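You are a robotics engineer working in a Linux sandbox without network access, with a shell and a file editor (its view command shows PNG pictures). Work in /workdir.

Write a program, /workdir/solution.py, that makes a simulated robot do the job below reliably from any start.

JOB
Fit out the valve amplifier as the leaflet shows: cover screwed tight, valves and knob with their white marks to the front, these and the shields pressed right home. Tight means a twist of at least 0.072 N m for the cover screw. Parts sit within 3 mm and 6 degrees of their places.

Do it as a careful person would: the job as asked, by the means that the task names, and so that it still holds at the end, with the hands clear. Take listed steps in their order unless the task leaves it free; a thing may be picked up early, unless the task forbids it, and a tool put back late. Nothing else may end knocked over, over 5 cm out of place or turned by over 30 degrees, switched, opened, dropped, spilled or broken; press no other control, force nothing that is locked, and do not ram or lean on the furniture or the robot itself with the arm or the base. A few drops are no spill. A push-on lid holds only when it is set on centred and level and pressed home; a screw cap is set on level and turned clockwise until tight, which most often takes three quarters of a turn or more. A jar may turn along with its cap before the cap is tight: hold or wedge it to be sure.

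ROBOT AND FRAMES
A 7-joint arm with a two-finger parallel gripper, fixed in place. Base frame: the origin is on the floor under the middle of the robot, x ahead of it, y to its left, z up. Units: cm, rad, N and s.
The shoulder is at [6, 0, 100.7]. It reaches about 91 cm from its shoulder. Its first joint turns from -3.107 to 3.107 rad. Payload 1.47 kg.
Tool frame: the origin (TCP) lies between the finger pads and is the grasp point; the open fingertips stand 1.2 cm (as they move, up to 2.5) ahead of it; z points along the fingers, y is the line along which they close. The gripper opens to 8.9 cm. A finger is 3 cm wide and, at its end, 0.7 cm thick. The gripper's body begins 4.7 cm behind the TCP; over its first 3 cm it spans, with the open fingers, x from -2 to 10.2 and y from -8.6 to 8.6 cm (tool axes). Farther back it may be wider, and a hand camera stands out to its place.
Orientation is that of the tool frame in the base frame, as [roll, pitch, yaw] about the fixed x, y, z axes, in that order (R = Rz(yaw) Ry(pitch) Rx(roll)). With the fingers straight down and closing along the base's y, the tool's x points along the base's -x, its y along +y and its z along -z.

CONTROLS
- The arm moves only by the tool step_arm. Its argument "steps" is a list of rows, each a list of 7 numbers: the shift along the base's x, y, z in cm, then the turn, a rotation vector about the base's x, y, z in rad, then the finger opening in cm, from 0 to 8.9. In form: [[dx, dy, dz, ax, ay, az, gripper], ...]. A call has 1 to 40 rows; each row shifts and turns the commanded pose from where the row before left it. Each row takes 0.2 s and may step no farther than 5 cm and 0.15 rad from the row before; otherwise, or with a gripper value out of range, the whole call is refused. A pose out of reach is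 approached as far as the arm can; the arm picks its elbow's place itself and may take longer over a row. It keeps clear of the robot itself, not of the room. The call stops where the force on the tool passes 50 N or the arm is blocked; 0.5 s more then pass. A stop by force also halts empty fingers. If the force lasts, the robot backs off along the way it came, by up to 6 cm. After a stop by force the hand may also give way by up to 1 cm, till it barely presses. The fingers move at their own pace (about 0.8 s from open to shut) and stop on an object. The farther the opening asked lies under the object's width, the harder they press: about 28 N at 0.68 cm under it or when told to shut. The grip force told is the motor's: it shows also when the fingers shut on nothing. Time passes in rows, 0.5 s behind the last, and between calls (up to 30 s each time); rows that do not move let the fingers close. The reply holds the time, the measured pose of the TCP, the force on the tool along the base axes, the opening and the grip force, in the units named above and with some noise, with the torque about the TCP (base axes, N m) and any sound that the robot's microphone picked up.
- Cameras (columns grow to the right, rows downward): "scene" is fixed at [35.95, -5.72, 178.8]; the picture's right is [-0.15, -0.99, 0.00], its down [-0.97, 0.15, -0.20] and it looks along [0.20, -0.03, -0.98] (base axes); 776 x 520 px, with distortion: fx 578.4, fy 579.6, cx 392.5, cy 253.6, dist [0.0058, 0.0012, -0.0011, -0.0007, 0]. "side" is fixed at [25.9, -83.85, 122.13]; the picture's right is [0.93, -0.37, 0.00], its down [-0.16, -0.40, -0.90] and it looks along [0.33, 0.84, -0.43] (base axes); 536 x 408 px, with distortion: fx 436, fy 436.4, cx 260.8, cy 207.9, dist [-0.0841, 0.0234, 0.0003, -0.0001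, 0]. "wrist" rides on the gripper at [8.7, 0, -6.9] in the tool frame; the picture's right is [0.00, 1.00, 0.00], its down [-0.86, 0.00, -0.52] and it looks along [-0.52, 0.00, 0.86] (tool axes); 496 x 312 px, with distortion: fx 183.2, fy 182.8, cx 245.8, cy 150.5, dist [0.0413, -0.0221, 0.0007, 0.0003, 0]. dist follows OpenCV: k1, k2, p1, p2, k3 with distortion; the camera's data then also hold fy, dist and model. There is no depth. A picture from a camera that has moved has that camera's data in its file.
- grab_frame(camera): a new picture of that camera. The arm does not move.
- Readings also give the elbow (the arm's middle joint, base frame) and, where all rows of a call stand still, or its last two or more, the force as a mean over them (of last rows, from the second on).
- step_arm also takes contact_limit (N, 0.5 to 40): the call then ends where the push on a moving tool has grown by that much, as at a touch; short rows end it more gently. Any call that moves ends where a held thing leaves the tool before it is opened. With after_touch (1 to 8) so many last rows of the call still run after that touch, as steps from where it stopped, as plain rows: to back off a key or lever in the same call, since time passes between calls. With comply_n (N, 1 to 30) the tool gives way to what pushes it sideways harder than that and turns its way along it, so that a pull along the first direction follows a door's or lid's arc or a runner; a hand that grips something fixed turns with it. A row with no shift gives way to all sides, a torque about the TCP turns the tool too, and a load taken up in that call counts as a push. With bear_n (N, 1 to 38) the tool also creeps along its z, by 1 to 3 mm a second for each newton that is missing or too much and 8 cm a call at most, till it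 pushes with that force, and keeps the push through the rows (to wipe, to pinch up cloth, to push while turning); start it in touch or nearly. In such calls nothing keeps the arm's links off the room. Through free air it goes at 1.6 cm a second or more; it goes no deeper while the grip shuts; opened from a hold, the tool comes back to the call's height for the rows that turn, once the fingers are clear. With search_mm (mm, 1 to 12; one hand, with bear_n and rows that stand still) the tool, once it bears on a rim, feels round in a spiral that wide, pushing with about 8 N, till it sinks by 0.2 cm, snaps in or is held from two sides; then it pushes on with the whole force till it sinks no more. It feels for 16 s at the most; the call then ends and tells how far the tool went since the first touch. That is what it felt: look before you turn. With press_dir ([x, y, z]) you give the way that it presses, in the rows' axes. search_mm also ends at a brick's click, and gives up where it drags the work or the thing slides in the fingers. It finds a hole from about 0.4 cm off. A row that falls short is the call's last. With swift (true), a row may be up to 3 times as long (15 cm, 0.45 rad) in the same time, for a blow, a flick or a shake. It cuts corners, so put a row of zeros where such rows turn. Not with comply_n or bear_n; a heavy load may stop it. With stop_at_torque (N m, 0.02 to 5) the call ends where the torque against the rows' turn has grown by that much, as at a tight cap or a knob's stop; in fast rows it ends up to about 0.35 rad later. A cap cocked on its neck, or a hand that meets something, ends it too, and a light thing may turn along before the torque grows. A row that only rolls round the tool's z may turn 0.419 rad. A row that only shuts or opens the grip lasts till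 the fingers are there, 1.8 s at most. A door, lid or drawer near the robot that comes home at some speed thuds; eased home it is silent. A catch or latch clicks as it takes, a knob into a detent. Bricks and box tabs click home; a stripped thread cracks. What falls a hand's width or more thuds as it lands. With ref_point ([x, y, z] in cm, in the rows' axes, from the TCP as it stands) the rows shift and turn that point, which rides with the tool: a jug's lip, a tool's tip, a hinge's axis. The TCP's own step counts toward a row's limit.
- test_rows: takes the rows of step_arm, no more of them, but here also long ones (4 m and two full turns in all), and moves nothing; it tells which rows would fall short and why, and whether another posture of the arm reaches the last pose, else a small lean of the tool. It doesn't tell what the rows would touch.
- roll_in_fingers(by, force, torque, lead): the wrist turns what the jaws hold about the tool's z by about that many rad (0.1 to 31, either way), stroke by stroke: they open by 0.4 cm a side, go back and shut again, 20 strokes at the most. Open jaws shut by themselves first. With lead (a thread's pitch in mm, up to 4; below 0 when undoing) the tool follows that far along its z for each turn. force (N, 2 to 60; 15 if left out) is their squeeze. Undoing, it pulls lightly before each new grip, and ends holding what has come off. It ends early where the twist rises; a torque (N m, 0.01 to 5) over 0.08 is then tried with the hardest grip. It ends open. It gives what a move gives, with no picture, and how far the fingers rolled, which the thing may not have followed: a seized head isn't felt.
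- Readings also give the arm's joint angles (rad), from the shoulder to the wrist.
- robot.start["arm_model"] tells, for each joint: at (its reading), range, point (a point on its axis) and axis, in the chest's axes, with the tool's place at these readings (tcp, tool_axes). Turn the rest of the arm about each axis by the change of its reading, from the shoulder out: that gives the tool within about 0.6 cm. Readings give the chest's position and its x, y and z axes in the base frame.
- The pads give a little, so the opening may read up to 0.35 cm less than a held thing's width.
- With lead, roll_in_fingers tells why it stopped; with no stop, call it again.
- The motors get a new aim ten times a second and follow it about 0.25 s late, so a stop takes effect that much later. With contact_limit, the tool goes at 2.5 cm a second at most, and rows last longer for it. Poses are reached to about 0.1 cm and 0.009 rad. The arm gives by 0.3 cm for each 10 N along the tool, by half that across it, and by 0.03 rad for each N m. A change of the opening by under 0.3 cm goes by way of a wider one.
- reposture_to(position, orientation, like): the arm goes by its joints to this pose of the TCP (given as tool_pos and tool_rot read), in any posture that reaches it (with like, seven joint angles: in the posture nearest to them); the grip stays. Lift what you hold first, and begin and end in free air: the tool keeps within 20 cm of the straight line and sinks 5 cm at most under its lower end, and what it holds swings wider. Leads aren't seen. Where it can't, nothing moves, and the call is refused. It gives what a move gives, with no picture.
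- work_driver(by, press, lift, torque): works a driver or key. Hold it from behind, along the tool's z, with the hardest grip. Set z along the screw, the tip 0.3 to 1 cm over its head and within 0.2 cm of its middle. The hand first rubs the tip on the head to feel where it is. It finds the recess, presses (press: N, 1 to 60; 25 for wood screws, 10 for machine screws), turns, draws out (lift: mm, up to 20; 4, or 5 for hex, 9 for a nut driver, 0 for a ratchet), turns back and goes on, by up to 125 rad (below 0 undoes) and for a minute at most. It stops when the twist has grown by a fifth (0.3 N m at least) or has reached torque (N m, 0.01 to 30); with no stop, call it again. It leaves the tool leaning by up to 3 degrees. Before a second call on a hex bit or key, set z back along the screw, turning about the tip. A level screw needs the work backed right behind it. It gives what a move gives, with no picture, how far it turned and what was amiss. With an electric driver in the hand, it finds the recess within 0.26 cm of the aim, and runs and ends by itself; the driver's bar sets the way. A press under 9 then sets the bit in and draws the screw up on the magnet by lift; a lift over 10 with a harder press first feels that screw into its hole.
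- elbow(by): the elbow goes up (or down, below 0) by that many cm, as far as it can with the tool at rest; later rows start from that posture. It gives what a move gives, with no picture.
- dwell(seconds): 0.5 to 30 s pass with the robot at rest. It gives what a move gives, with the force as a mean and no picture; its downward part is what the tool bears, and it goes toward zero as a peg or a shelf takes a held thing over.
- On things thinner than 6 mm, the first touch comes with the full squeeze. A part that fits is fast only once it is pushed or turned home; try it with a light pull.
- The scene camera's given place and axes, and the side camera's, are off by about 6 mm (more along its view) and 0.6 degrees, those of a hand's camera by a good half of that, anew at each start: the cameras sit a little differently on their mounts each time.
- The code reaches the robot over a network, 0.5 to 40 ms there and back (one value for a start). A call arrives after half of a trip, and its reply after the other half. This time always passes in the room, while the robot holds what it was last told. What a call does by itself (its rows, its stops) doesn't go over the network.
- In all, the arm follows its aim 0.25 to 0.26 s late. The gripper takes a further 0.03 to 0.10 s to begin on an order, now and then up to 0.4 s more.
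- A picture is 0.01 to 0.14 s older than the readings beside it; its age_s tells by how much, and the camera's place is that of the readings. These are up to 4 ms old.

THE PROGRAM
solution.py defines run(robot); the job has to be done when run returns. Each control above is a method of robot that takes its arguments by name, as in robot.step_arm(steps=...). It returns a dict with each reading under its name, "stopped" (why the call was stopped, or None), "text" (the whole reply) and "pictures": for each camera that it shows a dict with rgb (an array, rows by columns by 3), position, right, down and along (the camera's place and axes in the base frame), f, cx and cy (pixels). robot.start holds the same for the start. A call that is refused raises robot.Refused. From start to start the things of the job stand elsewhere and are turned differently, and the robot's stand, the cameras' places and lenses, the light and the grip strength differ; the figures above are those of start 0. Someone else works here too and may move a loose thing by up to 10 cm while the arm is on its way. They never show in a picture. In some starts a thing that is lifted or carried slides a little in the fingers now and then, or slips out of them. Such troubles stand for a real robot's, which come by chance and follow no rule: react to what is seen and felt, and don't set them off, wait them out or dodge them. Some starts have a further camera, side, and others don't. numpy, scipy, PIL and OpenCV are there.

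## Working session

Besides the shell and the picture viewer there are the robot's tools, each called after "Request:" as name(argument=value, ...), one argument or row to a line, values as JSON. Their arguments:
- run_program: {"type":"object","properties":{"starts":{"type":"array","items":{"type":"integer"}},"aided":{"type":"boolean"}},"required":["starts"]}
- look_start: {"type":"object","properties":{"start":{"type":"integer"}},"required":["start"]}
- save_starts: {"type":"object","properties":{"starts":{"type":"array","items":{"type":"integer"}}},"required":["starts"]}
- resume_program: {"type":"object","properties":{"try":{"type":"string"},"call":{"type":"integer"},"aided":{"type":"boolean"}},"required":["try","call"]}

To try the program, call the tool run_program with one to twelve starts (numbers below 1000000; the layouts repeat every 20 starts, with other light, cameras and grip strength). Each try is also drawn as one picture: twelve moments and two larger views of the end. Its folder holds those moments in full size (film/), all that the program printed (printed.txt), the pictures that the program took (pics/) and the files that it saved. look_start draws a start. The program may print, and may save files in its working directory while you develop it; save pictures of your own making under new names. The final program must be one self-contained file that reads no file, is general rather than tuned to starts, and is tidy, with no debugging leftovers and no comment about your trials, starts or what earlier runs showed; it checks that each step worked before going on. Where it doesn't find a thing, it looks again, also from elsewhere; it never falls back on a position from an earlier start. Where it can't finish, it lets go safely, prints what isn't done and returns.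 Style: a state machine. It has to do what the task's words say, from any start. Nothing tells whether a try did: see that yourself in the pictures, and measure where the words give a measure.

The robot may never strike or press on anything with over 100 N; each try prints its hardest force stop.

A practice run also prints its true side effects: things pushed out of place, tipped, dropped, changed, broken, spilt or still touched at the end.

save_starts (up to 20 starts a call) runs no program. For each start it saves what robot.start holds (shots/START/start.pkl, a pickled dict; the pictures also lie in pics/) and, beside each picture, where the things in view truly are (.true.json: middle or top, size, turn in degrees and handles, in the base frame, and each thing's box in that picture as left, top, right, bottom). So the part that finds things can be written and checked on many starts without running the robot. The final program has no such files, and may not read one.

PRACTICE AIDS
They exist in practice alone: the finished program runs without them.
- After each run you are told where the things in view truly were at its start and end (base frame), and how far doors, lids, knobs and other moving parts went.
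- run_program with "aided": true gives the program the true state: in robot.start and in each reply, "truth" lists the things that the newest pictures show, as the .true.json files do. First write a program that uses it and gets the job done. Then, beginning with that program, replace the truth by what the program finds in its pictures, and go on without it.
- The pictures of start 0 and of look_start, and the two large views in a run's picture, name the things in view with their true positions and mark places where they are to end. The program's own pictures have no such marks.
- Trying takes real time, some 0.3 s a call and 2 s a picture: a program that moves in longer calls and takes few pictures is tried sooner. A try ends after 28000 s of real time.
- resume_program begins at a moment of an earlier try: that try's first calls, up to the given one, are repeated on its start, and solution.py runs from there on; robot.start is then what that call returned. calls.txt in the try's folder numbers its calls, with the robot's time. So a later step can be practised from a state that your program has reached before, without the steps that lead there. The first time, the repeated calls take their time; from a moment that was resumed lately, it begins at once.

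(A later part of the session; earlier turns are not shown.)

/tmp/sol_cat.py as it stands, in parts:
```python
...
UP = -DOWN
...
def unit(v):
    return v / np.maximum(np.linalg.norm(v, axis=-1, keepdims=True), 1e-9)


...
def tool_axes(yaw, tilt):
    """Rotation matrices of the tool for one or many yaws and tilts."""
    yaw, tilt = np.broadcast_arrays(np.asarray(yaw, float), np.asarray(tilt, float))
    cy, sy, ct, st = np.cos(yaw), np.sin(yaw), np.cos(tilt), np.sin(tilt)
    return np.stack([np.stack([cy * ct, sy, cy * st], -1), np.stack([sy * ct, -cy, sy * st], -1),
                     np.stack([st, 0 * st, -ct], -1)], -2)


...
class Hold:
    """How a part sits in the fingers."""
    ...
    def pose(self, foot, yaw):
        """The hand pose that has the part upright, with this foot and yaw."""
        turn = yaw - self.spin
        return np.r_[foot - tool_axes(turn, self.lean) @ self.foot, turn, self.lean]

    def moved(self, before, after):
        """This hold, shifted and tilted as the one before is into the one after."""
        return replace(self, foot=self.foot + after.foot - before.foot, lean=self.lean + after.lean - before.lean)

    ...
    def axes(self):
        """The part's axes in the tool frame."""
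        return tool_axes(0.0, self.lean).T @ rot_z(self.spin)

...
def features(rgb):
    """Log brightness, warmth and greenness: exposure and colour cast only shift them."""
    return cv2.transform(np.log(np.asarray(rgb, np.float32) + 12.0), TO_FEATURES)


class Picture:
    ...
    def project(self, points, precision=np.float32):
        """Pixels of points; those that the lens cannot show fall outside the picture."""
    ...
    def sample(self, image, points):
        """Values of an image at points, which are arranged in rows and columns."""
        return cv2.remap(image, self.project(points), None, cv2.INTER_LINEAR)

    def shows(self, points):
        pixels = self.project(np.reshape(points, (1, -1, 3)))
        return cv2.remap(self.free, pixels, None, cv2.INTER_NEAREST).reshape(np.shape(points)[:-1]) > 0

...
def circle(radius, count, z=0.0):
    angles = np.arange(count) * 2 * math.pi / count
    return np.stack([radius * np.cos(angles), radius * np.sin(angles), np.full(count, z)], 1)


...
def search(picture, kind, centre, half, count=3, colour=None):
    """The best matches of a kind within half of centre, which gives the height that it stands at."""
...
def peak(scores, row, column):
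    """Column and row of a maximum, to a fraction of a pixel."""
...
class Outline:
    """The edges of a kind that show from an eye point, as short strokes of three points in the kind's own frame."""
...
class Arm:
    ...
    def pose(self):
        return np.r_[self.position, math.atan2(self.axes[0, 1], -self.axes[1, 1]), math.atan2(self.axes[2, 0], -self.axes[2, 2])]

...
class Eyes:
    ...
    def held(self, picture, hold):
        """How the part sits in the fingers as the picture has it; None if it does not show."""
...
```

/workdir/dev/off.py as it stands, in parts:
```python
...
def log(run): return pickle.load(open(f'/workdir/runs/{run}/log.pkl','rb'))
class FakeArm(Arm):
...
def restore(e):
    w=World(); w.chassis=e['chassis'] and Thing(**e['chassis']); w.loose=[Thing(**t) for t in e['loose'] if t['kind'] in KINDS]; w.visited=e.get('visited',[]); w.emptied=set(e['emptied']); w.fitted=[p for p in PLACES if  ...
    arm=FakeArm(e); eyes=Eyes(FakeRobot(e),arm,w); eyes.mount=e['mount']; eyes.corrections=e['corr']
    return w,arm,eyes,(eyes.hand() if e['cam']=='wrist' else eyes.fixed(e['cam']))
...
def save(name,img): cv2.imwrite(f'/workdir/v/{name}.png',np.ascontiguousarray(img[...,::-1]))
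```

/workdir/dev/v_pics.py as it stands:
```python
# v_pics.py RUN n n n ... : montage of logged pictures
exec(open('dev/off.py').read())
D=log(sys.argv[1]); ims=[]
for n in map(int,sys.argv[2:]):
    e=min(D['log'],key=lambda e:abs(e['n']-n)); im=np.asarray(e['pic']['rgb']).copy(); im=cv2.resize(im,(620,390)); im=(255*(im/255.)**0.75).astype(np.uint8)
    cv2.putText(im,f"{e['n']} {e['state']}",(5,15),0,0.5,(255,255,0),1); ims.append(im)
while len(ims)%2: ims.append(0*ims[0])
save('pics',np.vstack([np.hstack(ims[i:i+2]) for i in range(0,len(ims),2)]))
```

View /workdir/v/pics.png

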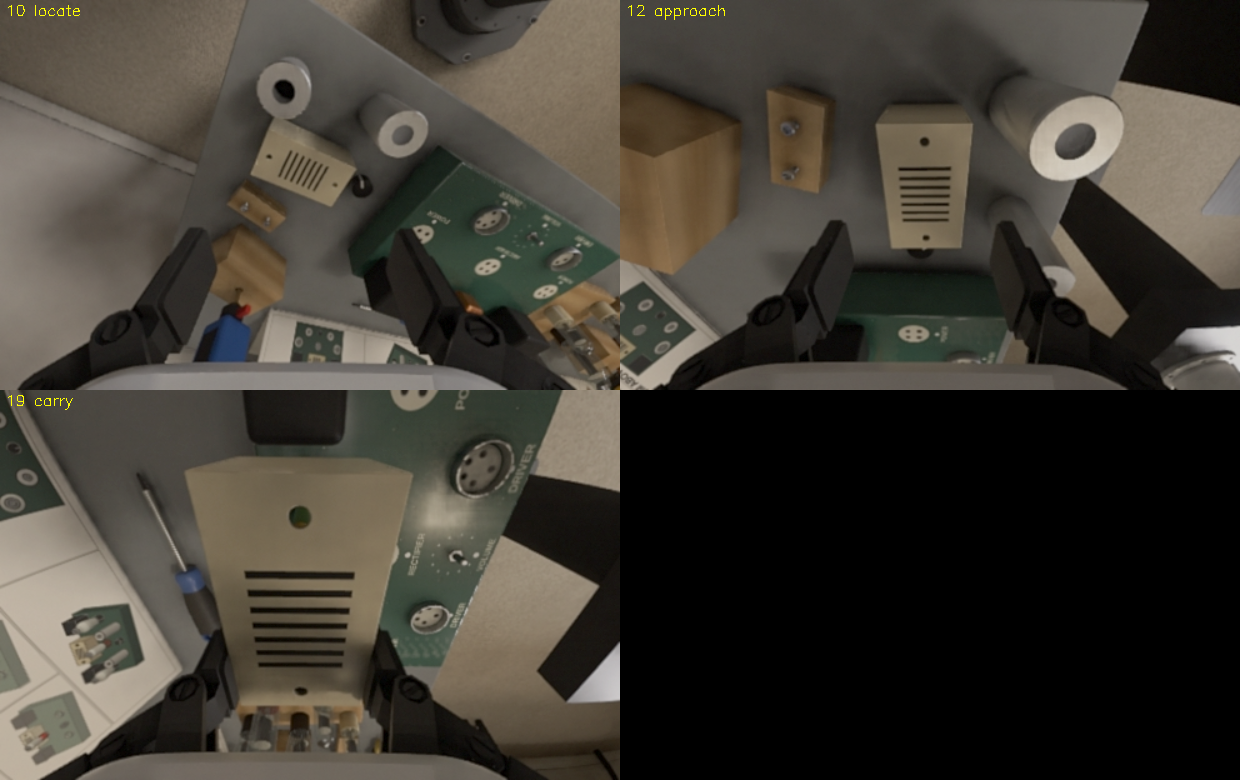

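```bash
cd /workdir; ls runs/033_start0/film runs/033_start0; cat runs/033_start0/printed.txt | head -20; grep -n "err" runs/033_start{3,11,13}/trace.txt | grep -v "fit chassis" | awk -F'err' '{print $0}' | cut -c6-150 | awk '{print}' | python3 -c "
import sys,re
for l in sys.stdin:
    m=re.search(r'err \[(.*?)\] yaw (\S+) tilt (\S+)',l)
    if m:
        v=[float(x) for x in m.group(1).split()]
        if max(map(abs,v))>0.22 or abs(float(m.group(2)))>2.5 or float(m.group(3))>1: print(l.rstrip())
"
```

```text
runs/033_start0:
calls.txt
film
film.png
log.pkl
pics
printed.txt
solution.py
trace.txt

runs/033_start0/film:
00_0s.png
01_13s.png
02_34s.png
03_49s.png
04_61s.png
05_74s.png
06_80s.png
07_92s.png
08_103s.png
09_115s.png
10_130s.png
11_142s.png
set_down: the cover does not come down on the deck
set_down: the cover does not come down on the deck
set_down: the cover does not come down on the deck
set_down: the cover does not come down on the deck
set_down: the cover does not come down on the deck
Not done: fit the cover, fit the right screw, fit the left screw, tighten the right screw, tighten the left screw, put b
033_start3/trace.txt:36:   in hand screw [60.24 -6.96 85.97] s=0.00 err [-0.06  0.04  0.07] yaw 0.0 tilt 3
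033_start3/trace.txt:57:   in hand screw [60.44  0.76 86.07] s=0.00 err [0.04 0.06 0.07] yaw 0.0 tilt 2
033_start3/trace.txt:77:   in hand tool [60.41 -7.22 86.88] s=0.00 err [ 0.01 -0.02 -0.32] yaw -0.1 tilt 3
033_start3/trace.txt:106:   in hand tool [60.33 -7.27 87.  ] s=0.00 err [ 0.23  0.03 -0.4 ] yaw -0.3 tilt 5
033_start3/trace.txt:140:   in hand tool [60.37 -6.98 87.  ] s=0.00 err [-0.13 -0.08 -0.5 ] yaw 0.2 tilt 4
033_start3/trace.txt:184:   in hand tool [60.64  0.78 87.27] s=0.00 err [ 0.04 -0.02 -0.13] yaw 0.0 tilt 2
033_start3/trace.txt:231:   in hand rectifier [53.38 -3.19 81.01] s=0.00 err [-0.12 -0.09  0.26] yaw 1.6 tilt 0
033_start3/trace.txt:281:    driver [61.57 18.61 74.16] s=0.68 err [-0.03  0.01  0.06] yaw -3.3 tilt 0
033_start3/trace.txt:284:    driver [61.58 18.59 74.16] s=0.63 err [-0.02 -0.01  0.06] yaw -3.3 tilt 0
033_start3/trace.txt:289:   in hand driver [47.8  -9.79 82.24] s=0.00 err [ 0.2   0.11 -0.06] yaw 2.1 tilt 2
033_start3/trace.txt:378:   in hand driver [47.57 -9.76 82.08] s=0.00 err [ 0.27  0.14 -0.12] yaw 1.0 tilt 2
033_start3/trace.txt:628:    power [71.01 28.93 74.16] s=0.72 err [ 0.01 -0.07  0.11] yaw -2.6 tilt 0
033_start3/trace.txt:636:   in hand power [53.93  8.95 80.85] s=0.00 err [ 0.03  0.05 -0.  ] yaw 4.1 tilt 1
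033_start11/trace.txt:28:    screw [ 67.53 -29.52  74.79] s=0.67 err [-0.27 -0.02  0.19] yaw 0.0 tilt 0
033_start11/trace.txt:36:   in hand screw [53.83  5.36 86.29] s=0.00 err [0.03 0.06 0.19] yaw 0.0 tilt 4
033_start11/trace.txt:54:   in hand screw [53.73 -2.5  86.09] s=0.00 err [0.03 0.   0.19] yaw 0.0 tilt 2
033_start11/trace.txt:65:    tool [ 82.13 -17.98  73.79] s=0.70 err [0.23 0.02 0.19] yaw -8.5 tilt 0
033_start11/trace.txt:68:    tool [ 81.76 -17.98  73.79] s=0.82 err [-0.14  0.02  0.19] yaw -5.2 tilt 0
033_start11/trace.txt:73:   in hand tool [53.81  5.25 87.15] s=0.00 err [ 0.01 -0.05  0.85] yaw -1.3 tilt 2
033_start11/trace.txt:103:   in hand tool [53.94  5.21 87.06] s=0.00 err [-0.06 -0.09  0.66] yaw -0.2 tilt 1
033_start11/trace.txt:132:   in hand tool [53.41  5.28 87.1 ] s=0.00 err [-0.09 -0.12  0.4 ] yaw 0.4 tilt 1
033_start11/trace.txt:140:   in hand tool [53.09 -2.48 87.18] s=0.00 err [-0.11 -0.08  0.48] yaw -0.1 tilt 0
033_start11/trace.txt:176:   RESULT knob [66.96  1.19 79.19] s=0.00 err [-0.04 -0.01  0.19] yaw -2.7 tilt 0
033_start11/trace.txt:178:    rectifier [75.17 22.76 74.29] s=0.65 err [-0.03 -0.14  0.24] yaw 0.9 tilt 0
033_start11/trace.txt:181:    rectifier [75.04 22.87 74.29] s=0.64 err [-0.16 -0.03  0.24] yaw 2.5 tilt 0
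033_start11/trace.txt:186:   in hand rectifier [60.72  1.39 81.25] s=0.00 err [0.32 0.09 0.4 ] yaw 2.1 tilt 1
033_start11/trace.txt:253:    driver [62.27 28.32 74.29] s=0.64 err [-0.03  0.02  0.19] yaw 3.5 tilt 0
033_start11/trace.txt:261:   in hand driver [66.52  7.94 82.25] s=0.00 err [-0.08  0.04  0.25] yaw 0.6 tilt 0
033_start11/trace.txt:464:    driver [67.24 21.51 74.29] s=0.64 err [-0.06 -0.29  0.19] yaw -1.3 tilt 0
033_start11/trace.txt:472:   in hand driver [66.12 -5.51 82.44] s=0.00 err [ 0.02 -0.01  0.24] yaw -0.0 tilt 0
033_start11/trace.txt:593:    shield [ 48.55 -28.2   73.19] s=0.69 err [-0.25  0.1   0.14] yaw 0.0 tilt 0
033_start11/trace.txt:629:   RESULT shield [66.15 -5.59 78.99] s=0.00 err [-0.25  0.01  0.14] yaw 0.0 tilt 0
033_start11/trace.txt:631:    power [70.04 29.33 74.29] s=0.66 err [-0.16 -0.17  0.24] yaw 0.9 tilt 0
033_start11/trace.txt:634:    power [70.1  29.5  74.29] s=0.68 err [-0.1  -0.    0.24] yaw 0.7 tilt 0
033_start11/trace.txt:713:    power [77.88 30.55 74.29] s=0.64 err [-0.22 -0.15  0.24] yaw -5.4 tilt 0
033_start11/trace.txt:716:    power [77.95 30.61 74.29] s=0.69 err [-0.15 -0.09  0.24] yaw 2.0 tilt 0
033_start11/trace.txt:721:   in hand power [ 60.27 -10.53  80.97] s=0.00 err [0.17 0.07 0.42] yaw 4.0 tilt 8
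033_start11/trace.txt:819:   in hand power [ 60.37 -10.39  81.06] s=0.00 err [0.17 0.01 0.41] yaw 3.7 tilt 4
033_start11/trace.txt:913:   in hand power [ 60.45 -10.43  81.05] s=0.00 err [0.55 0.27 0.7 ] yaw 3.1 tilt 7
033_start11/trace.txt:988:   in hand power [ 60.5  -10.35  80.83] s=0.00 err [0.2  0.05 0.48] yaw 5.4 tilt 6
033_start11/trace.txt:1085:   in hand power [ 60.44 -10.54  81.06] s=0.00 err [-0.06 -0.04  0.11] yaw 4.2 tilt 1
033_start11/trace.txt:1180:   in hand power [ 60.41 -10.33  80.83] s=0.00 err [ 0.01 -0.03  0.18] yaw 3.5 tilt 1
033_start11/trace.txt:1280:   in hand power [ 60.26 -10.44  80.91] s=0.00 err [ 0.06 -0.04  0.26] yaw 3.4 tilt 3
033_start11/trace.txt:1380:   in hand power [ 60.4  -10.38  81.14] s=0.00 err [0.1  0.02 0.39] yaw 3.2 tilt 2
033_start13/trace.txt:18:   in hand cover [ 37.08 -34.28  86.05] s=0.00 err [-0.02  0.02  0.25] yaw 0.5 tilt 1
033_start13/trace.txt:73:   in hand tool [ 34.43 -37.09  87.13] s=0.00 err [ 0.53 -0.29  0.53] yaw -0.1 tilt 2
033_start13/trace.txt:101:   in hand tool [ 42.14 -38.12  87.11] s=0.00 err [ 2.14 -1.22  1.41] yaw -0.1 tilt 7
033_start13/trace.txt:128:   in hand tool [ 41.75 -38.01  86.98] s=0.00 err [ 2.05 -1.11  1.28] yaw 0.1 tilt 8
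033_start13/trace.txt:156:   in hand tool [ 42.03 -38.05  87.12] s=0.00 err [ 2.13 -1.25  1.42] yaw -0.1 tilt 7
033_start13/trace.txt:184:   in hand tool [ 41.96 -38.09  86.93] s=0.00 err [ 2.16 -1.19  1.43] yaw -0.2 tilt 7
033_start13/trace.txt:212:   in hand tool [ 42.1  -38.09  87.21] s=0.00 err [ 2.2  -1.29  1.41] yaw 0.9 tilt 8
033_start13/trace.txt:239:   in hand tool [ 41.98 -37.97  87.02] s=0.00 err [ 2.18 -1.27  1.42] yaw 0.4 tilt 8
033_start13/trace.txt:267:   in hand tool [ 41.96 -37.93  87.02] s=0.00 err [ 2.16 -1.23  1.52] yaw 0.1 tilt 7
```

```bash
cd /workdir; sed -n 136,228p runs/033_start3/trace.txt | cut -c1-150 | grep -v "^#.*next" | awk 'NR<6 || NR>36'; python3 dev/v_pics.py 033_start3 87 91 95 97
```

```text
drive: the right screw does not get tight
#184 t=446.3 recover right screw
#187 t=450.6 carry right screw
   hold [-3.95  0.   18.83] lean 11.0 spin -90.0
   in hand tool [60.37 -6.98 87.  ] s=0.00 err [-0.13 -0.08 -0.5 ] yaw 0.2 tilt 4
   in hand tool [60.38 -7.06 86.99] s=0.00 err [-0.22 -0.06 -0.11] yaw -0.1 tilt 1
   fit chassis [53.86 -2.93 73.06] s=0.46 err [0.06 0.07 0.06] yaw -0.9 tilt 0
#236 t=596.0 drive right screw
      #237 foot [ 0.01 -0.08  6.49] line [-0.7, 0.7, -3.6] Mz=0.02 gap=4.2 
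      #239 foot [-0.01  0.    5.55] line [-0.5, 0.0, -2.3] Mz=-0.04 gap=4.2 ['stopped in row 9: the force on the tool ']
      #240 foot [0.06 0.51 4.91] bear [0.2, 1.3, 5.8] Mz=0.02 gap=4.2 
      #241 foot [0.42 0.59 4.91] bear [1.6, 3.1, 4.2] Mz=0.01 gap=4.2 
      #242 foot [-0.22 -0.51  5.7 ] line [0.5, 0.2, -3.5] Mz=0.02 gap=4.2 
      #244 foot [0.02 0.09 5.32] line [-0.8, 0.1, -2.3] Mz=0.02 gap=4.2 ['stopped in row 12: the force on the tool']
      #245 foot [0.32 0.04 5.02] bear [0.1, 0.2, -1.3] Mz=0.19 gap=4.2 ['stopped in row 9: the torque grew by the']
#246 t=628.0 carry left screw
   hold [-3.45  0.   18.81] lean 10.4 spin -90.0
   in hand tool [60.64  0.78 87.27] s=0.00 err [ 0.04 -0.02 -0.13] yaw 0.0 tilt 2
   fit chassis [53.74 -2.94 73.06] s=0.59 err [-0.06  0.06  0.06] yaw -0.9 tilt 0
#248 t=629.3 drive left screw
      #249 foot [ 0.04 -0.11  6.15] line [0.5, -0.8, -2.7] Mz=0.02 gap=4.2 
      #252 foot [-0.09  0.11  5.88] line [0.5, -0.3, -1.7] Mz=-0.02 gap=4.2 ['stopped in row 7: the force on the tool ']
      #253 foot [0.41 0.02 5.27] bear [2.5, -1.2, 3.3] Mz=0.0 gap=4.2 
      #254 foot [0.37 0.01 5.09] bear [0.0, -0.6, -0.5] Mz=0.05 gap=4.2 ['stopped in row 24: the torque grew by th']
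#255 t=650.4 put_back screwdriver
      #259 foot [0.15 0.08 6.61] line [0.2, 0.0, -3.5] Mz=0.0 gap=4.2 
      #261 foot [0.12 0.04 1.99] line [-0.6, 0.8, -2.6] Mz=0.03 gap=4.2 
      #262 foot [ 0.14  0.08 -0.25] line [-0.1, -0.2, -1.6] Mz=0.01 gap=4.2 ['stopped in row 22: the force on the tool']
#264 t=674.3 locate knob
    knob [ 65.32 -23.41  73.06] s=0.83 err [-0.08 -0.01  0.06] yaw -2.4 tilt 0
   hold [0.9  0.   3.45] lean 0.0 spin -100.0
#268 t=685.0 approach knob
    knob [ 65.39 -23.34  73.06] s=0.82 err [-0.01  0.06  0.06] yaw -0.5 tilt 0
#270 t=693.7 grasp knob
   hold [0.84 0.   3.47] lean 0.0 spin -100.0
#277 t=702.0 carry knob
   hold [ 0.84 -0.    3.45] lean -0.0 spin -101.5
   in hand knob [47.13 -2.96 82.2 ] s=0.00 err [0.03 0.04 0.1 ] yaw -1.9 tilt 0
   fit chassis [53.83 -3.12 73.06] s=0.79 err [ 0.03 -0.12  0.06] yaw -0.9 tilt 0
#279 t=705.8 press_in knob
      #280 foot [ 0.14 -0.    1.98] line [0.2, 0.3, 0.1] Mz=0.0 gap=2.72 
      #284 foot [ 0.06 -0.    1.39] line [0.0, -0.5, 0.9] Mz=0.0 gap=2.72 ['stopped in row 8: the force on the tool ']
      #285 foot [ 0.08 -0.02  1.37] nudge [-2.54, -0.23, 3.22] Mz=0.0 gap=2.72 
      #286 foot [ 0.07 -0.03  1.35] nudge [-3.63, -1.33, 5.47] Mz=-0.02 gap=2.72 
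      #287 foot [ 0.05 -0.03  0.98] nudge [-3.05, -1.25, 3.63] Mz=0.02 gap=2.72 
      #288 foot [ 0.05 -0.03  0.96] nudge [-1.63, -1.78, 0.88] Mz=-0.03 gap=2.72 
      #289 foot [ 0.04 -0.01  0.8 ] nudge [-1.05, -2.19, 0.79] Mz=-0.02 gap=2.72 
      #290 foot [0.03 0.01 0.68] nudge [-0.7, -1.13, 0.38] Mz=-0.01 gap=2.72 
      #291 foot [ 0.03 -0.02  0.55] nudge [-1.83, -2.13, 0.61] Mz=-0.05 gap=2.72 
      #292 foot [ 0.04 -0.02  0.38] nudge [-3.29, -1.16, 1.32] Mz=-0.04 gap=2.72 
      #293 foot [ 0.04 -0.05  0.28] nudge [-3.3, -1.8, 3.07] Mz=0.02 gap=2.72 ['heard: snap']
      #294 foot [ 0.02 -0.06  0.25] nudge [-3.2, -0.74, -0.29] Mz=0.02 gap=2.72 
#294 t=724.1 release knob
#296 t=726.2 check knob
   RESULT knob [47.19 -2.96 79.06] s=0.00 err [-0.01  0.04  0.06] yaw -0.8 tilt 0
#297 t=726.2 locate rectifier
    rectifier [69.33 20.92 74.16] s=0.71 err [0.03 0.02 0.11] yaw -1.0 tilt 0
   hold [0.  0.  8.2] lean 0.0 spin -30.0
#299 t=729.6 approach rectifier
    rectifier [69.26 20.92 74.16] s=0.67 err [-0.04  0.02  0.11] yaw -1.3 tilt 0
#301 t=732.3 grasp rectifier
   hold [0.06 0.   8.21] lean 0.0 spin -30.0
```

View /workdir/v/pics.png

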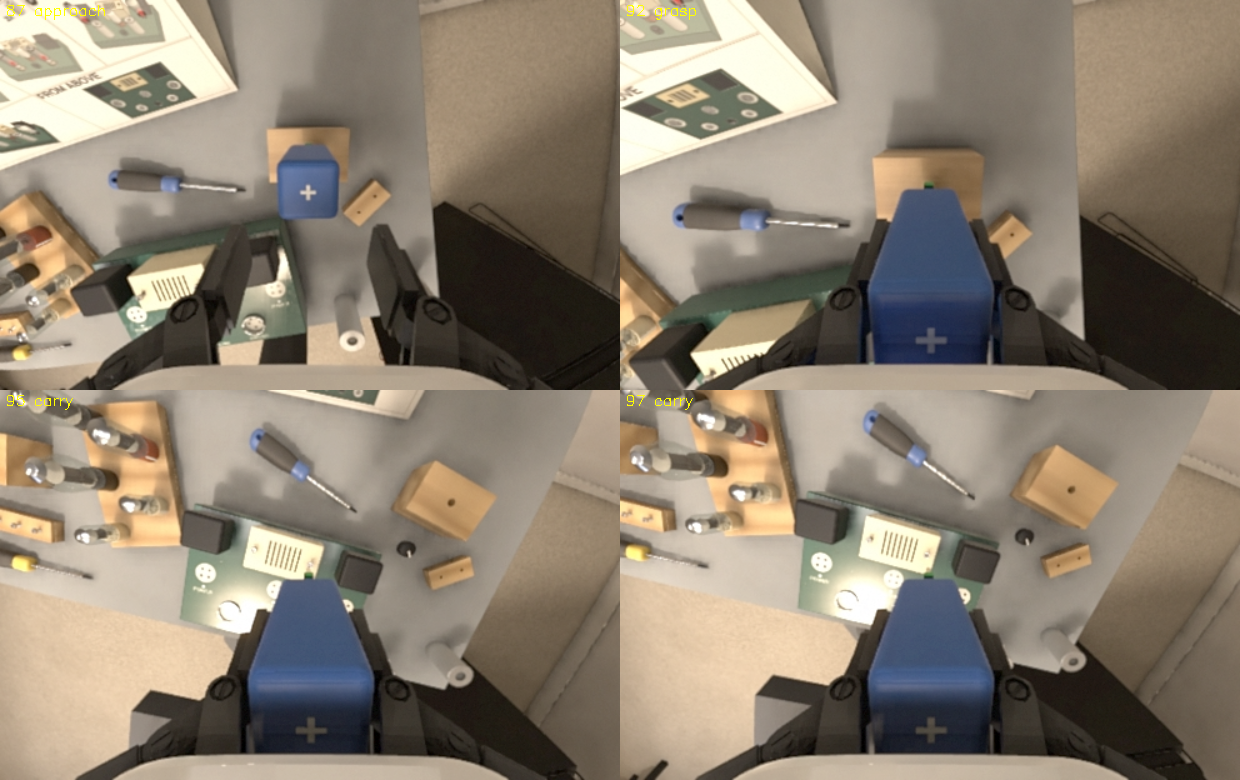

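```bash
cd /workdir; cat > dev/t_tool.py <<'EOF'
exec(open('dev/off.py').read())
# true hold of the tool in each logged picture
for run in sys.argv[1:]:
    D=log(run); ims=[]
    for e in D['log']:
        if e['part'] and e['part']['kind']=='tool' and e['cam']=='wrist' and (e['holding'] or e['state']=='grasp'):
            a=FakeArm(e); T=[x for x in e['truth'] if x['name']=='electric cross screwdriver' and math.dist(x['centre'],a.position)<8]
            S=[x for x in e['truth'] if 'shaft' in x['name'] and math.dist(x['centre'],a.position)<18]
            print(run,e['n'],e['state'],'believed',e['hold']['foot'],round(math.degrees(e['hold']['lean']),1),'centre in tool',T and a.axes.T@(np.array(T[0]['centre'])-a.position),'tilt',T and T[0]['tilt'],'hand tilt',round(math.degrees(a.pose[4]),1),'shaft',S and a.axes.T@(np.array(S[0]['centre'])-a.position))
EOF
python3 dev/t_tool.py 033_start3 033_start11 033_start13 | cut -c1-190 | awk 'NR<=34'; sed -n 60,72p runs/033_start11/trace.txt | cut -c1-150;  sed -n 60,76p runs/033_start13/trace.txt | cut -c1-150
```

```text
033_start3 92 grasp believed [-4.67 -0.   17.78] 15.0 centre in tool [-0.68  0.04  3.07] tilt 0 hand tilt 14.8 shaft [-3.24 -0.04 13.15]
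033_start3 95 carry believed [-4.67 -0.   17.78] 15.0 centre in tool [-0.63 -0.02  3.12] tilt 1 hand tilt 15.2 shaft [-3.24 -0.04 13.19]
033_start3 97 carry believed [-3.75  0.   18.34] 11.4 centre in tool [-0.67 -0.02  3.05] tilt 3 hand tilt 11.1 shaft [-3.27 -0.08 13.14]
033_start3 142 recover believed [-3.71  0.   18.37] 11.2 centre in tool [-0.73 -0.    3.3 ] tilt 3 hand tilt 11.0 shaft [-3.31 -0.03 13.4 ]
033_start3 144 carry believed [-2.79  0.   18.85] 8.7 centre in tool [-0.72 -0.02  3.32] tilt 5 hand tilt 9.0 shaft [-3.35 -0.1  13.43]
033_start3 187 recover believed [-2.85  0.   18.88] 8.6 centre in tool [-0.73 -0.01  3.37] tilt 6 hand tilt 8.6 shaft [-3.36 -0.08 13.39]
033_start3 189 carry believed [-3.95  0.   18.81] 11.1 centre in tool [-0.8  -0.05  3.35] tilt 4 hand tilt 11.1 shaft [-3.38 -0.07 13.34]
033_start3 232 recover believed [-3.95  0.   18.83] 11.0 centre in tool [-0.68  0.01  3.64] tilt 1 hand tilt 10.8 shaft [-2.42  0.11 13.89]
033_start3 234 carry believed [-2.78  0.   19.05] 8.0 centre in tool [-0.59 -0.    3.66] tilt 2 hand tilt 7.9 shaft [-2.46  0.16 13.9 ]
033_start3 236 carry believed [-3.66  0.   18.82] 10.5 centre in tool [-0.66 -0.    3.73] tilt 1 hand tilt 10.8 shaft [-2.44  0.13 13.98]
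033_start3 248 carry believed [-3.68  0.   18.85] 10.4 centre in tool [-0.69 -0.03  3.63] tilt 2 hand tilt 10.4 shaft [-2.84 -0.09 13.8 ]
033_start3 257 put_back believed [-3.45  0.   18.81] 10.4 centre in tool [-0.71  0.01  3.66] tilt 2 hand tilt 10.2 shaft [-2.86 -0.12 13.74]
033_start11 75 grasp believed [-9.22  0.   16.  ] 30.0 centre in tool [-1.56  0.05  2.97] tilt 0 hand tilt 29.9 shaft [-6.66  0.08 12.03]
033_start11 78 carry believed [-9.22  0.   16.  ] 30.0 centre in tool [-1.6  -0.04  2.99] tilt 0 hand tilt 29.9 shaft [-6.74 -0.   12.03]
033_start11 80 carry believed [-9.25 -0.   15.26] 31.8 centre in tool [-1.58 -0.03  2.95] tilt 2 hand tilt 32.0 shaft [-6.71 -0.01 12.01]
033_start11 136 recover believed [-9.24 -0.   15.2 ] 31.9 centre in tool [-1.68 -0.    2.9 ] tilt 1 hand tilt 31.6 shaft [-7.25 -0.1  11.68]
033_start11 138 carry believed [-9.92 -0.   15.02] 34.0 centre in tool [-1.64  0.    2.95] tilt 1 hand tilt 34.0 shaft [-7.21 -0.06 11.61]
033_start11 182 recover believed [-9.95 -0.   15.01] 34.1 centre in tool [-1.92  0.04  2.89] tilt 4 hand tilt 34.6 shaft [-7.19  0.06 11.89]
033_start11 184 carry believed [-9.85 -0.   15.4 ] 32.0 centre in tool [-1.89  0.01  2.97] tilt 1 hand tilt 31.7 shaft [-7.24  0.   11.89]
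033_start11 186 carry believed [-9.89 -0.   15.54] 31.7 centre in tool [-1.95  0.02  2.93] tilt 1 hand tilt 31.9 shaft [-7.26  0.06 11.88]
033_start11 192 carry believed [-9.92 -0.   15.53] 31.7 centre in tool [-1.91  0.02  2.91] tilt 0 hand tilt 31.7 shaft [-7.37  0.02 11.76]
033_start11 199 put_back believed [-9.99 -0.   15.34] 32.5 centre in tool [-1.95  0.04  2.91] tilt 0 hand tilt 32.3 shaft [-7.44 -0.05 11.62]
033_start13 80 grasp believed [-6.28 -0.   17.24] 20.0 centre in tool [-0.99 -0.01  3.04] tilt 0 hand tilt 20.0 shaft [-4.54 -0.06 12.81]
033_start13 83 carry believed [-6.28 -0.   17.24] 20.0 centre in tool [-1.04  0.01  3.05] tilt 1 hand tilt 20.0 shaft [-4.52 -0.03 12.85]
033_start13 85 carry believed [-5.01  0.   17.42] 17.2 centre in tool [-1.03  0.01  3.08] tilt 2 hand tilt 17.2 shaft [-4.47 -0.08 12.8 ]
033_start13 122 recover believed [-4.8   0.   17.38] 17.1 centre in tool [-1.07  0.02  3.03] tilt 2 hand tilt 17.3 shaft [-4.56 -0.02 12.83]
033_start13 124 carry believed [-3.53  0.   17.31] 15.1 centre in tool [-1.05  0.06  3.03] tilt 5 hand tilt 14.8 shaft [-4.53 -0.04 12.87]
033_start13 126 carry believed [-2.67  0.   17.27] 13.7 centre in tool [-1.07 -0.03  3.04] tilt 6 hand tilt 13.7 shaft [-4.51 -0.07 12.81]
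033_start13 128 carry believed [-1.89  0.   17.2 ] 12.5 centre in tool [-1.03  0.02  3.04] tilt 7 hand tilt 12.7 shaft [-4.57 -0.04 12.8 ]
033_start13 161 recover believed [-1.44  0.   17.18] 11.8 centre in tool [-1.04 -0.    3.04] tilt 8 hand tilt 11.5 shaft [-4.63 -0.03 12.82]
033_start13 163 carry believed [-1.64  0.   17.16] 12.3 centre in tool [-1.01  0.05  2.99] tilt 8 hand tilt 12.2 shaft [-4.55 -0.02 12.77]
033_start13 196 recover believed [-1.77  0.   17.18] 12.5 centre in tool [-1.1  -0.    3.01] tilt 8 hand tilt 12.1 shaft [-4.65 -0.02 12.78]
033_start13 198 carry believed [-1.96  0.   17.15] 12.9 centre in tool [-1.08 -0.01  3.02] tilt 7 hand tilt 13.1 shaft [-4.69 -0.05 12.76]
033_start13 229 recover believed [-1.59  0.   17.16] 12.2 centre in tool [-1.03  0.04  3.07] tilt 8 hand tilt 12.1 shaft [-4.62 -0.02 12.73]
#61 t=118.5 release left screw
#63 t=120.5 check left screw
   RESULT screw [53.67 -2.51 83.09] s=0.00 err [-0.13  0.19  0.19] yaw 0.0 tilt 0
   RESULT cover [53.77  1.39 78.99] s=0.00 err [-0.03  0.09  0.19] yaw -0.5 tilt 0
#64 t=120.5 locate right screw
    tool [ 82.13 -17.98  73.79] s=0.70 err [0.23 0.02 0.19] yaw -8.5 tilt 0
   hold [-9.2   0.   15.93] lean 30.0 spin -90.0
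#68 t=130.1 approach right screw
    tool [ 81.76 -17.98  73.79] s=0.82 err [-0.14  0.02  0.19] yaw -5.2 tilt 0
#70 t=137.5 grasp right screw
   hold [-9.22  0.   16.  ] lean 30.0 spin -90.0
#76 t=148.2 carry right screw
   hold [-9.24 -0.   15.2 ] lean 31.9 spin -90.0
#68 t=131.8 release left screw
#70 t=133.8 check left screw
   RESULT screw [ 39.81 -31.42  83.04] s=0.00 err [0.01 0.08 0.14] yaw 0.0 tilt 0
   RESULT cover [ 37.07 -34.19  78.94] s=0.00 err [0.07 0.01 0.14] yaw 0.3 tilt 0
#71 t=133.8 locate right screw
    tool [ 26.91 -64.18  73.74] s=0.84 err [-0.09  0.02  0.14] yaw 0.8 tilt 0
   hold [-6.29  0.   17.29] lean 20.0 spin -90.0
#73 t=137.2 approach right screw
    tool [ 26.94 -64.18  73.74] s=0.85 err [-0.06  0.02  0.14] yaw 0.8 tilt 0
#75 t=140.0 grasp right screw
   hold [-6.28 -0.   17.24] lean 20.0 spin -90.0
#81 t=150.6 carry right screw
   hold [-4.8   0.   17.38] lean 17.1 spin -90.0
   in hand tool [ 34.43 -37.09  87.13] s=0.00 err [ 0.53 -0.29  0.53] yaw -0.1 tilt 2
   fit chassis [ 32.38 -29.62  73.14] s=0.68 err [-0.02 -0.02  0.14] yaw 0.4 tilt 0
#85 t=154.9 drive right screw
      #86 foot [ 0.12 -0.04  6.33] line [-0.1, 0.2, -3.4] Mz=0.0 gap=4.21 
```

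```bash
cd /workdir; cat > dev/v_toolmask.py <<'EOF'
exec(open('dev/off.py').read())
ims=[]
for run,ns in (('033_start3',(92,236)),('033_start11',(75,199)),('033_start13',(80,229))):
    D=log(run)
    for e in D['log']:
        if e['n'] in ns:
            w,arm,eyes,P=restore(e); W=P.features[...,1]; W=W-np.median(W)
            a=(255*(P.rgb/255.)**0.7).astype(np.uint8)[110:,166:326]; b=np.repeat(np.clip(128+110*W,0,255).astype(np.uint8)[110:,166:326,None],3,2)
            ims.append(cv2.resize(np.hstack([a,b]),None,fx=1.5,fy=1.5))
save('pics',np.vstack([np.hstack(ims[0::2]),np.hstack(ims[1::2])]))
EOF
python3 dev/v_toolmask.py
```

```text
(no output)
```

View /workdir/v/pics.png

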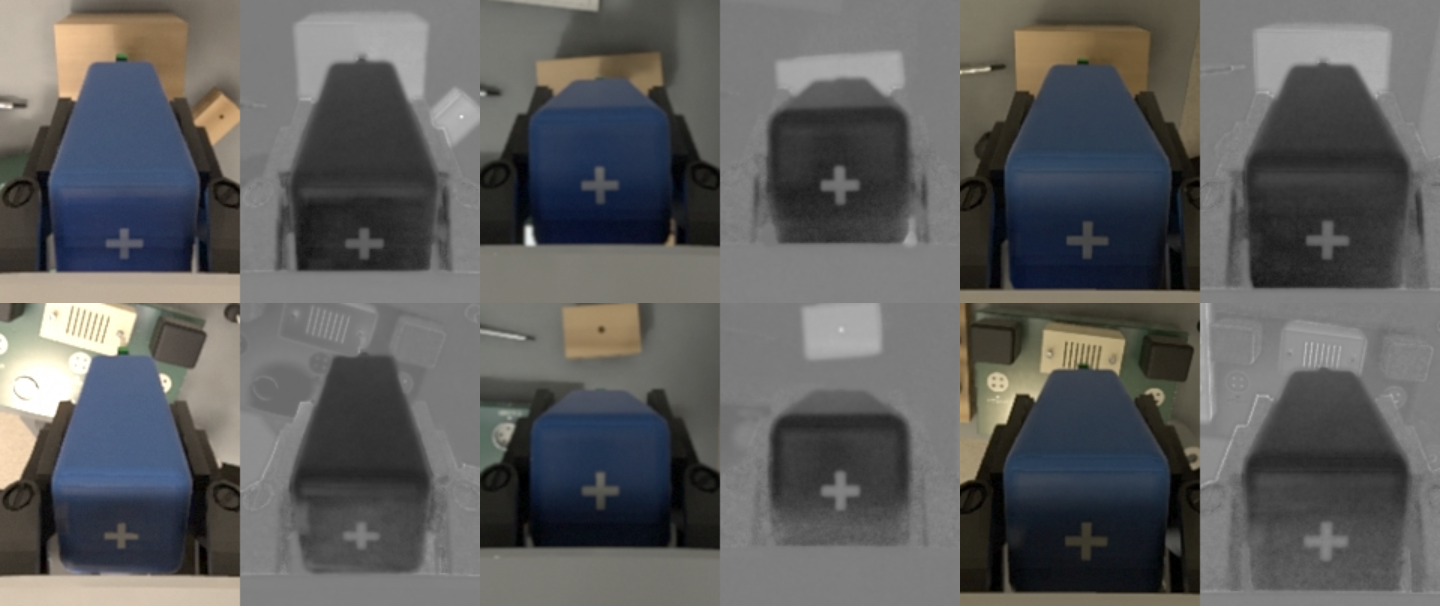

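```bash
cd /workdir; cat > dev/v_toolfit.py <<'EOF'
exec(open('dev/off.py').read())
ims=[]
for run,n in (('033_start3',92),('033_start11',75),('033_start13',80)):
    D=log(run)
    for e in D['log']:
        if e['n']==n:
            w,arm,eyes,P=restore(e); h=Hold(**e['hold']); s=eyes.held(P,h); print(s)
            k=4; a=cv2.resize((255*(P.rgb/255.)**0.7).astype(np.uint8),None,fx=k,fy=k,interpolation=cv2.INTER_CUBIC)
            for hh,col in ((h,(0,255,0)),(s,(255,0,0))):
                at,ax=arm.at(hh.foot),arm.axes@hh.axes()
                own=np.array(Outline('tool',(P.place-at)@ax).strokes).reshape(-1,3); pts=at+own@ax.T
                for p,f in zip(P.project(pts),P.shows(pts)): cv2.circle(a,(int((p[0]+.5)*k),int((p[1]+.5)*k)),2 if f else 1,col,-1)
            ims.append(a[130*k:305*k,186*k:306*k])
save('pics',np.hstack(ims))
EOF
python3 dev/v_toolfit.py
```

```text
Hold(kind='tool', foot=array([-5.77, -0.  , 17.46]), lean=0.30879245421620266, spin=np.float64(-1.5707963267948966))
Hold(kind='tool', foot=array([-9.52,  0.  , 16.61]), lean=0.507628384656351, spin=np.float64(-1.5707963267948966))
Hold(kind='tool', foot=array([-6.75, -0.  , 17.7 ]), lean=0.334627575989244, spin=np.float64(-1.5707963267948966))
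```

View /workdir/v/pics.png

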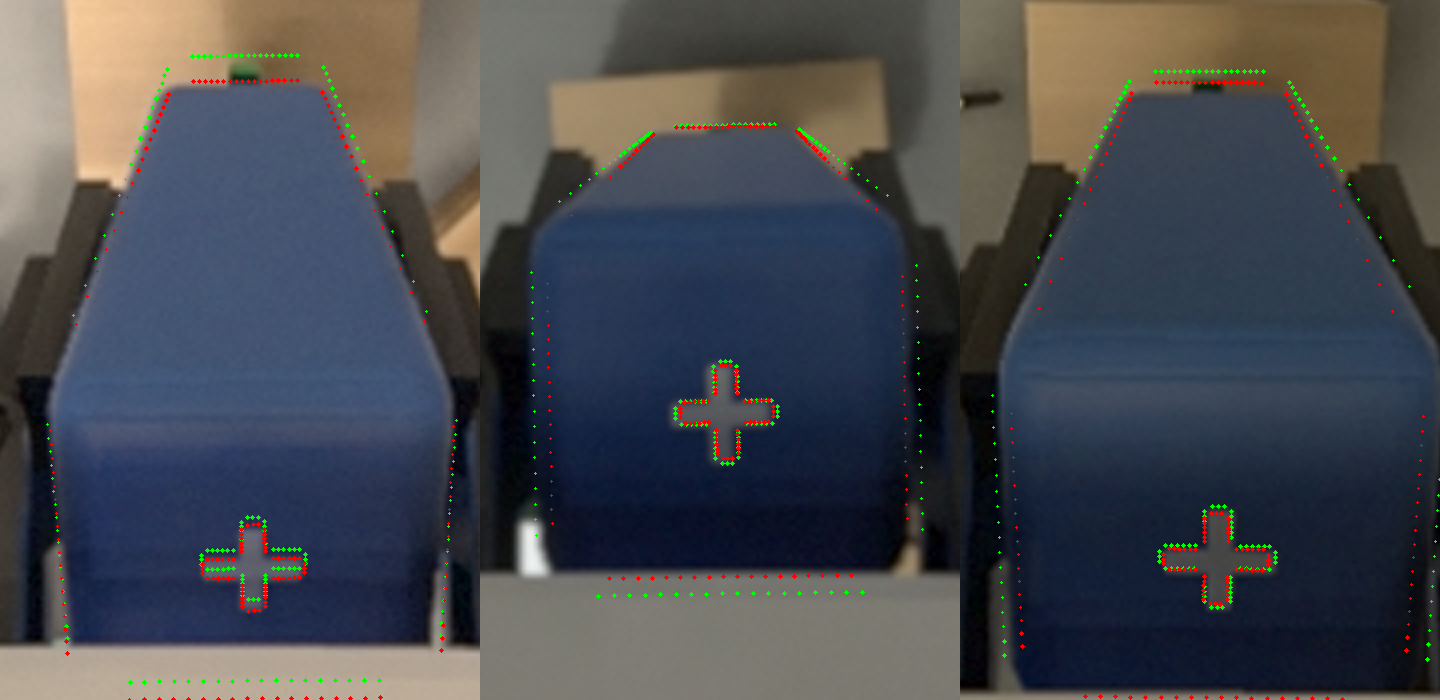

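```bash
cd /workdir; cat > dev/t_tool2.py <<'EOF'
exec(open('dev/off.py').read())
def tool_points(eye):
    """control points and outward directions in the tool's own frame, x toward the camera"""
    P=[]
    for y in (-1.3,-1.0,-0.7,0.7,1.0,1.3): P.append(((2.08,y,LOW),(1,0,0)))
    for s in (-1,1):
        for z in np.arange(12.5,21.1,1.0): P.append(((1.95,s*1.98,z),(0.3,s,0)))
        for x in np.arange(0.2,1.6,0.2): P.append(((x,s*2.05,21.7),(0,s,0)))
    return np.array([p for p,_ in P]),np.array([n for _,n in P],float)
LOW=11.5
def measure(P,arm,hold,show=False):
    rgb=cv2.GaussianBlur(P.rgb.astype(np.float32),(0,0),0.8)
    blue=(rgb[...,2]-rgb[...,0])/(rgb[...,2]+rgb[...,0]+20); blue=np.clip(blue-np.median(blue),0.0,0.3)
    grey=np.log(rgb[...,0]+12)
    own,out=tool_points(None)
    def frame(x):
        h=replace(hold,lean=hold.lean+x[2]); A=arm.axes@tool_axes(0.0,h.lean).T
        top=hold.foot+tool_axes(0.0,hold.lean).T@UP*22+np.array([x[0],0,x[1]])
        return arm.at(top)-A@UP*22,A
    # cross: match in a rectified view of the top
    foot,A=frame(np.zeros(3)); t=np.arange(-45,46)*0.04; X,Y=np.meshgrid(t,t)
    view=P.sample(grey,foot+np.stack([X,Y,0*X+22],-1)@A.T)
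    tm=(((abs(X)<0.53)&(abs(Y)<0.12))|((abs(Y)<0.53)&(abs(X)<0.12))).astype(np.float32)[27:-27,27:-27]
    sc=cv2.matchTemplate(view,cv2.GaussianBlur(tm,(0,0),1.0),cv2.TM_CCOEFF_NORMED); _,s,_,(c,r)=cv2.minMaxLoc(sc)
    cross=P.project(foot+A@np.r_[(peak(sc,r,c)-27)*0.04,22],float)
    x=np.zeros(3)
    for reach in (22,6):
        foot,A=frame(x); p=P.project(foot+own@A.T,float); n=unit(P.project(foot+(own+0.05*out)@A.T,float)-p)
        n[:6]=(0,-1)
        d=np.arange(-reach,reach+.1,0.25); prof=cv2.remap(blue,(p[:,None]+d[:,None]*n[:,None]).astype(np.float32),None,cv2.INTER_LINEAR)
        drop=prof[:,:-8]-prof[:,8:]; drop=cv2.GaussianBlur(drop,(9,1),0); at=d[4:-4][drop.argmax(1)]; wgt=np.clip(drop.max(1)/0.08,0,1)
        seen=p+at[:,None]*n
        def res(x):
            foot,A=frame(x)
            return np.r_[wgt*((P.project(foot+own@A.T,float)-seen)*n).sum(1),3*(P.project(foot+A@UP*22,float)-cross)[1:],0.3*x[:2],3*x[2]]
        R=least_squares(res,x,loss='soft_l1',f_scale=0.7); x=R.x
    foot,A=frame(x)
    if show: print('     ',np.round(R.fun[:6],1),np.round(R.fun[6:22],1),np.round(wgt[:6],1))
    return Hold('tool',arm.axes.T@(foot-arm.position),hold.lean+x[2],hold.spin),s
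for run in ('033_start3','033_start11','033_start13'):
    D=log(run); first=None
    for e in D['log']:
        if e['part'] and e['part']['kind']=='tool' and e['cam']=='wrist' and (e['holding'] or e['state']=='grasp') and e['n']<240:
            w,a,eyes,P=restore(e); T=[x for x in e['truth'] if x['name']=='electric cross screwdriver' and math.dist(x['centre'],a.position)<8]
            S=[x for x in e['truth'] if 'shaft' in x['name'] and math.dist(x['centre'],a.position)<18]
            c,sh=(a.axes.T@(np.array(q[0]['centre'])-a.position) for q in (T,S)); tip=sh+unit(sh-c)*4.9
            if first is None: h0=Hold(**e['hold'])
            m,s=measure(P,a,h0,first is None)
            if first is None: first=m; print('bias',m.foot-h0.foot,math.degrees(m.lean-h0.lean))
            g=m.moved(first,h0); print(run,e['n'],round(s,2),'meas',g.foot-h0.foot,round(math.degrees(g.lean-h0.lean),1),'err',(g.foot-tip)[[0,2]])
EOF
python3 dev/t_tool2.py | cut -c1-200
```

```text
      [-0.8 -0.8 -1.  -0.3 -0.5 -0.5] [ 1.8  2.3  2.8  3.   3.8  4.   3.   3.5  5.  -2.7 -2.2 -1.7 -1.4 -1.2 -0.7  1.1] [1. 1. 1. 1. 1. 1.]
bias [-0.54 -0.   -0.9 ] 3.6927947066393174
033_start3 92 0.93 meas [0. 0. 0.] -0.0 err [-0.22 -0.12]
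033_start3 95 0.94 meas [0.24 0.   0.63] -2.6 err [0.04 0.48]
033_start3 97 0.93 meas [0.39 0.   0.72] -3.2 err [0.22 0.62]
033_start3 142 0.93 meas [0.3  0.   0.92] -2.9 err [0.15 0.56]
033_start3 144 0.93 meas [0.39 0.   0.97] -3.2 err [0.3  0.58]
033_start3 187 0.94 meas [0.19 0.   0.94] -2.7 err [0.13 0.59]
033_start3 189 0.94 meas [0.27 0.   0.94] -2.9 err [0.2  0.64]
033_start3 232 0.92 meas [1.55 0.   1.53] -7.2 err [0.12 0.59]
033_start3 234 0.91 meas [1.57 0.   1.52] -7.2 err [0.24 0.57]
033_start3 236 0.92 meas [1.52 0.   1.53] -7.2 err [0.13 0.5 ]
      [-1. -1. -1. -0. -0. -0.] [ 2.   2.   2.2  2.5  2.8  3.   2.4  0.   0.5  0.5 -0.5 -0.2  0.5  1.3  1.3  1.5] [1. 1. 1. 1. 1. 1.]
bias [-0.25  0.   -0.11] 0.6376585298992896
033_start11 75 0.89 meas [0. 0. 0.] 0.0 err [-0.16 -0.3 ]
033_start11 78 0.71 meas [ 0.04 -0.   -0.17] 0.4 err [-0.01 -0.46]
033_start11 80 0.71 meas [ 0.08 -0.   -0.12] 0.2 err [-0.01 -0.4 ]
033_start11 136 0.78 meas [-0.63  0.   -0.84] 3.5 err [ 0.03 -0.66]
033_start11 138 0.8 meas [-0.47 -0.   -0.7 ] 3.0 err [ 0.17 -0.44]
033_start11 182 0.75 meas [-0.42 -0.   -0.41] 1.2 err [ 0.03 -0.54]
033_start11 184 0.7 meas [-0.39 -0.   -0.51] 1.4 err [ 0.15 -0.6 ]
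033_start11 186 0.7 meas [-0.49 -0.   -0.62] 1.8 err [ 0.05 -0.72]
033_start11 192 0.8 meas [-0.61 -0.   -0.71] 2.4 err [ 0.11 -0.65]
033_start11 199 0.86 meas [-0.61  0.   -0.53] 2.1 err [ 0.22 -0.3 ]
      [-0.7 -0.9 -0.9 -0.4 -0.4 -0.4] [ 1.6  1.9  2.3  2.6  3.6  3.6  2.3  2.8  0.5 -6.2 -5.5 -4.9 -4.2 -2.9  1.6  1.4] [1. 1. 1. 1. 1. 1.]
bias [-0.37  0.   -0.65] 2.5410343341503907
033_start13 80 0.95 meas [0. 0. 0.] 0.0 err [-0.06 -0.17]
033_start13 83 0.93 meas [ 0.29 -0.    0.49] -2.0 err [0.17 0.26]
033_start13 85 0.94 meas [ 0.24 -0.    0.51] -2.0 err [0.06 0.33]
033_start13 122 0.96 meas [ 0.28 -0.    0.51] -2.1 err [0.2 0.3]
033_start13 124 0.95 meas [ 0.12 -0.    0.47] -1.7 err [0.   0.22]
033_start13 126 0.96 meas [ 0.11 -0.    0.51] -1.8 err [-0.03  0.32]
033_start13 128 0.96 meas [ 0.12 -0.    0.46] -1.6 err [0.08 0.3 ]
033_start13 161 0.96 meas [ 0.07 -0.    0.45] -1.5 err [0.1  0.27]
033_start13 163 0.95 meas [ 0.1  -0.    0.48] -1.6 err [0.03 0.34]
033_start13 196 0.97 meas [-0.   -0.    0.46] -1.4 err [0.04 0.31]
033_start13 198 0.97 meas [-0.01  0.    0.44] -1.3 err [0.1  0.32]
033_start13 229 0.96 meas [-0.14 -0.    0.37] -0.8 err [-0.09  0.28]
033_start13 231 0.96 meas [-0.07 -0.    0.41] -1.0 err [-0.04  0.28]
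```

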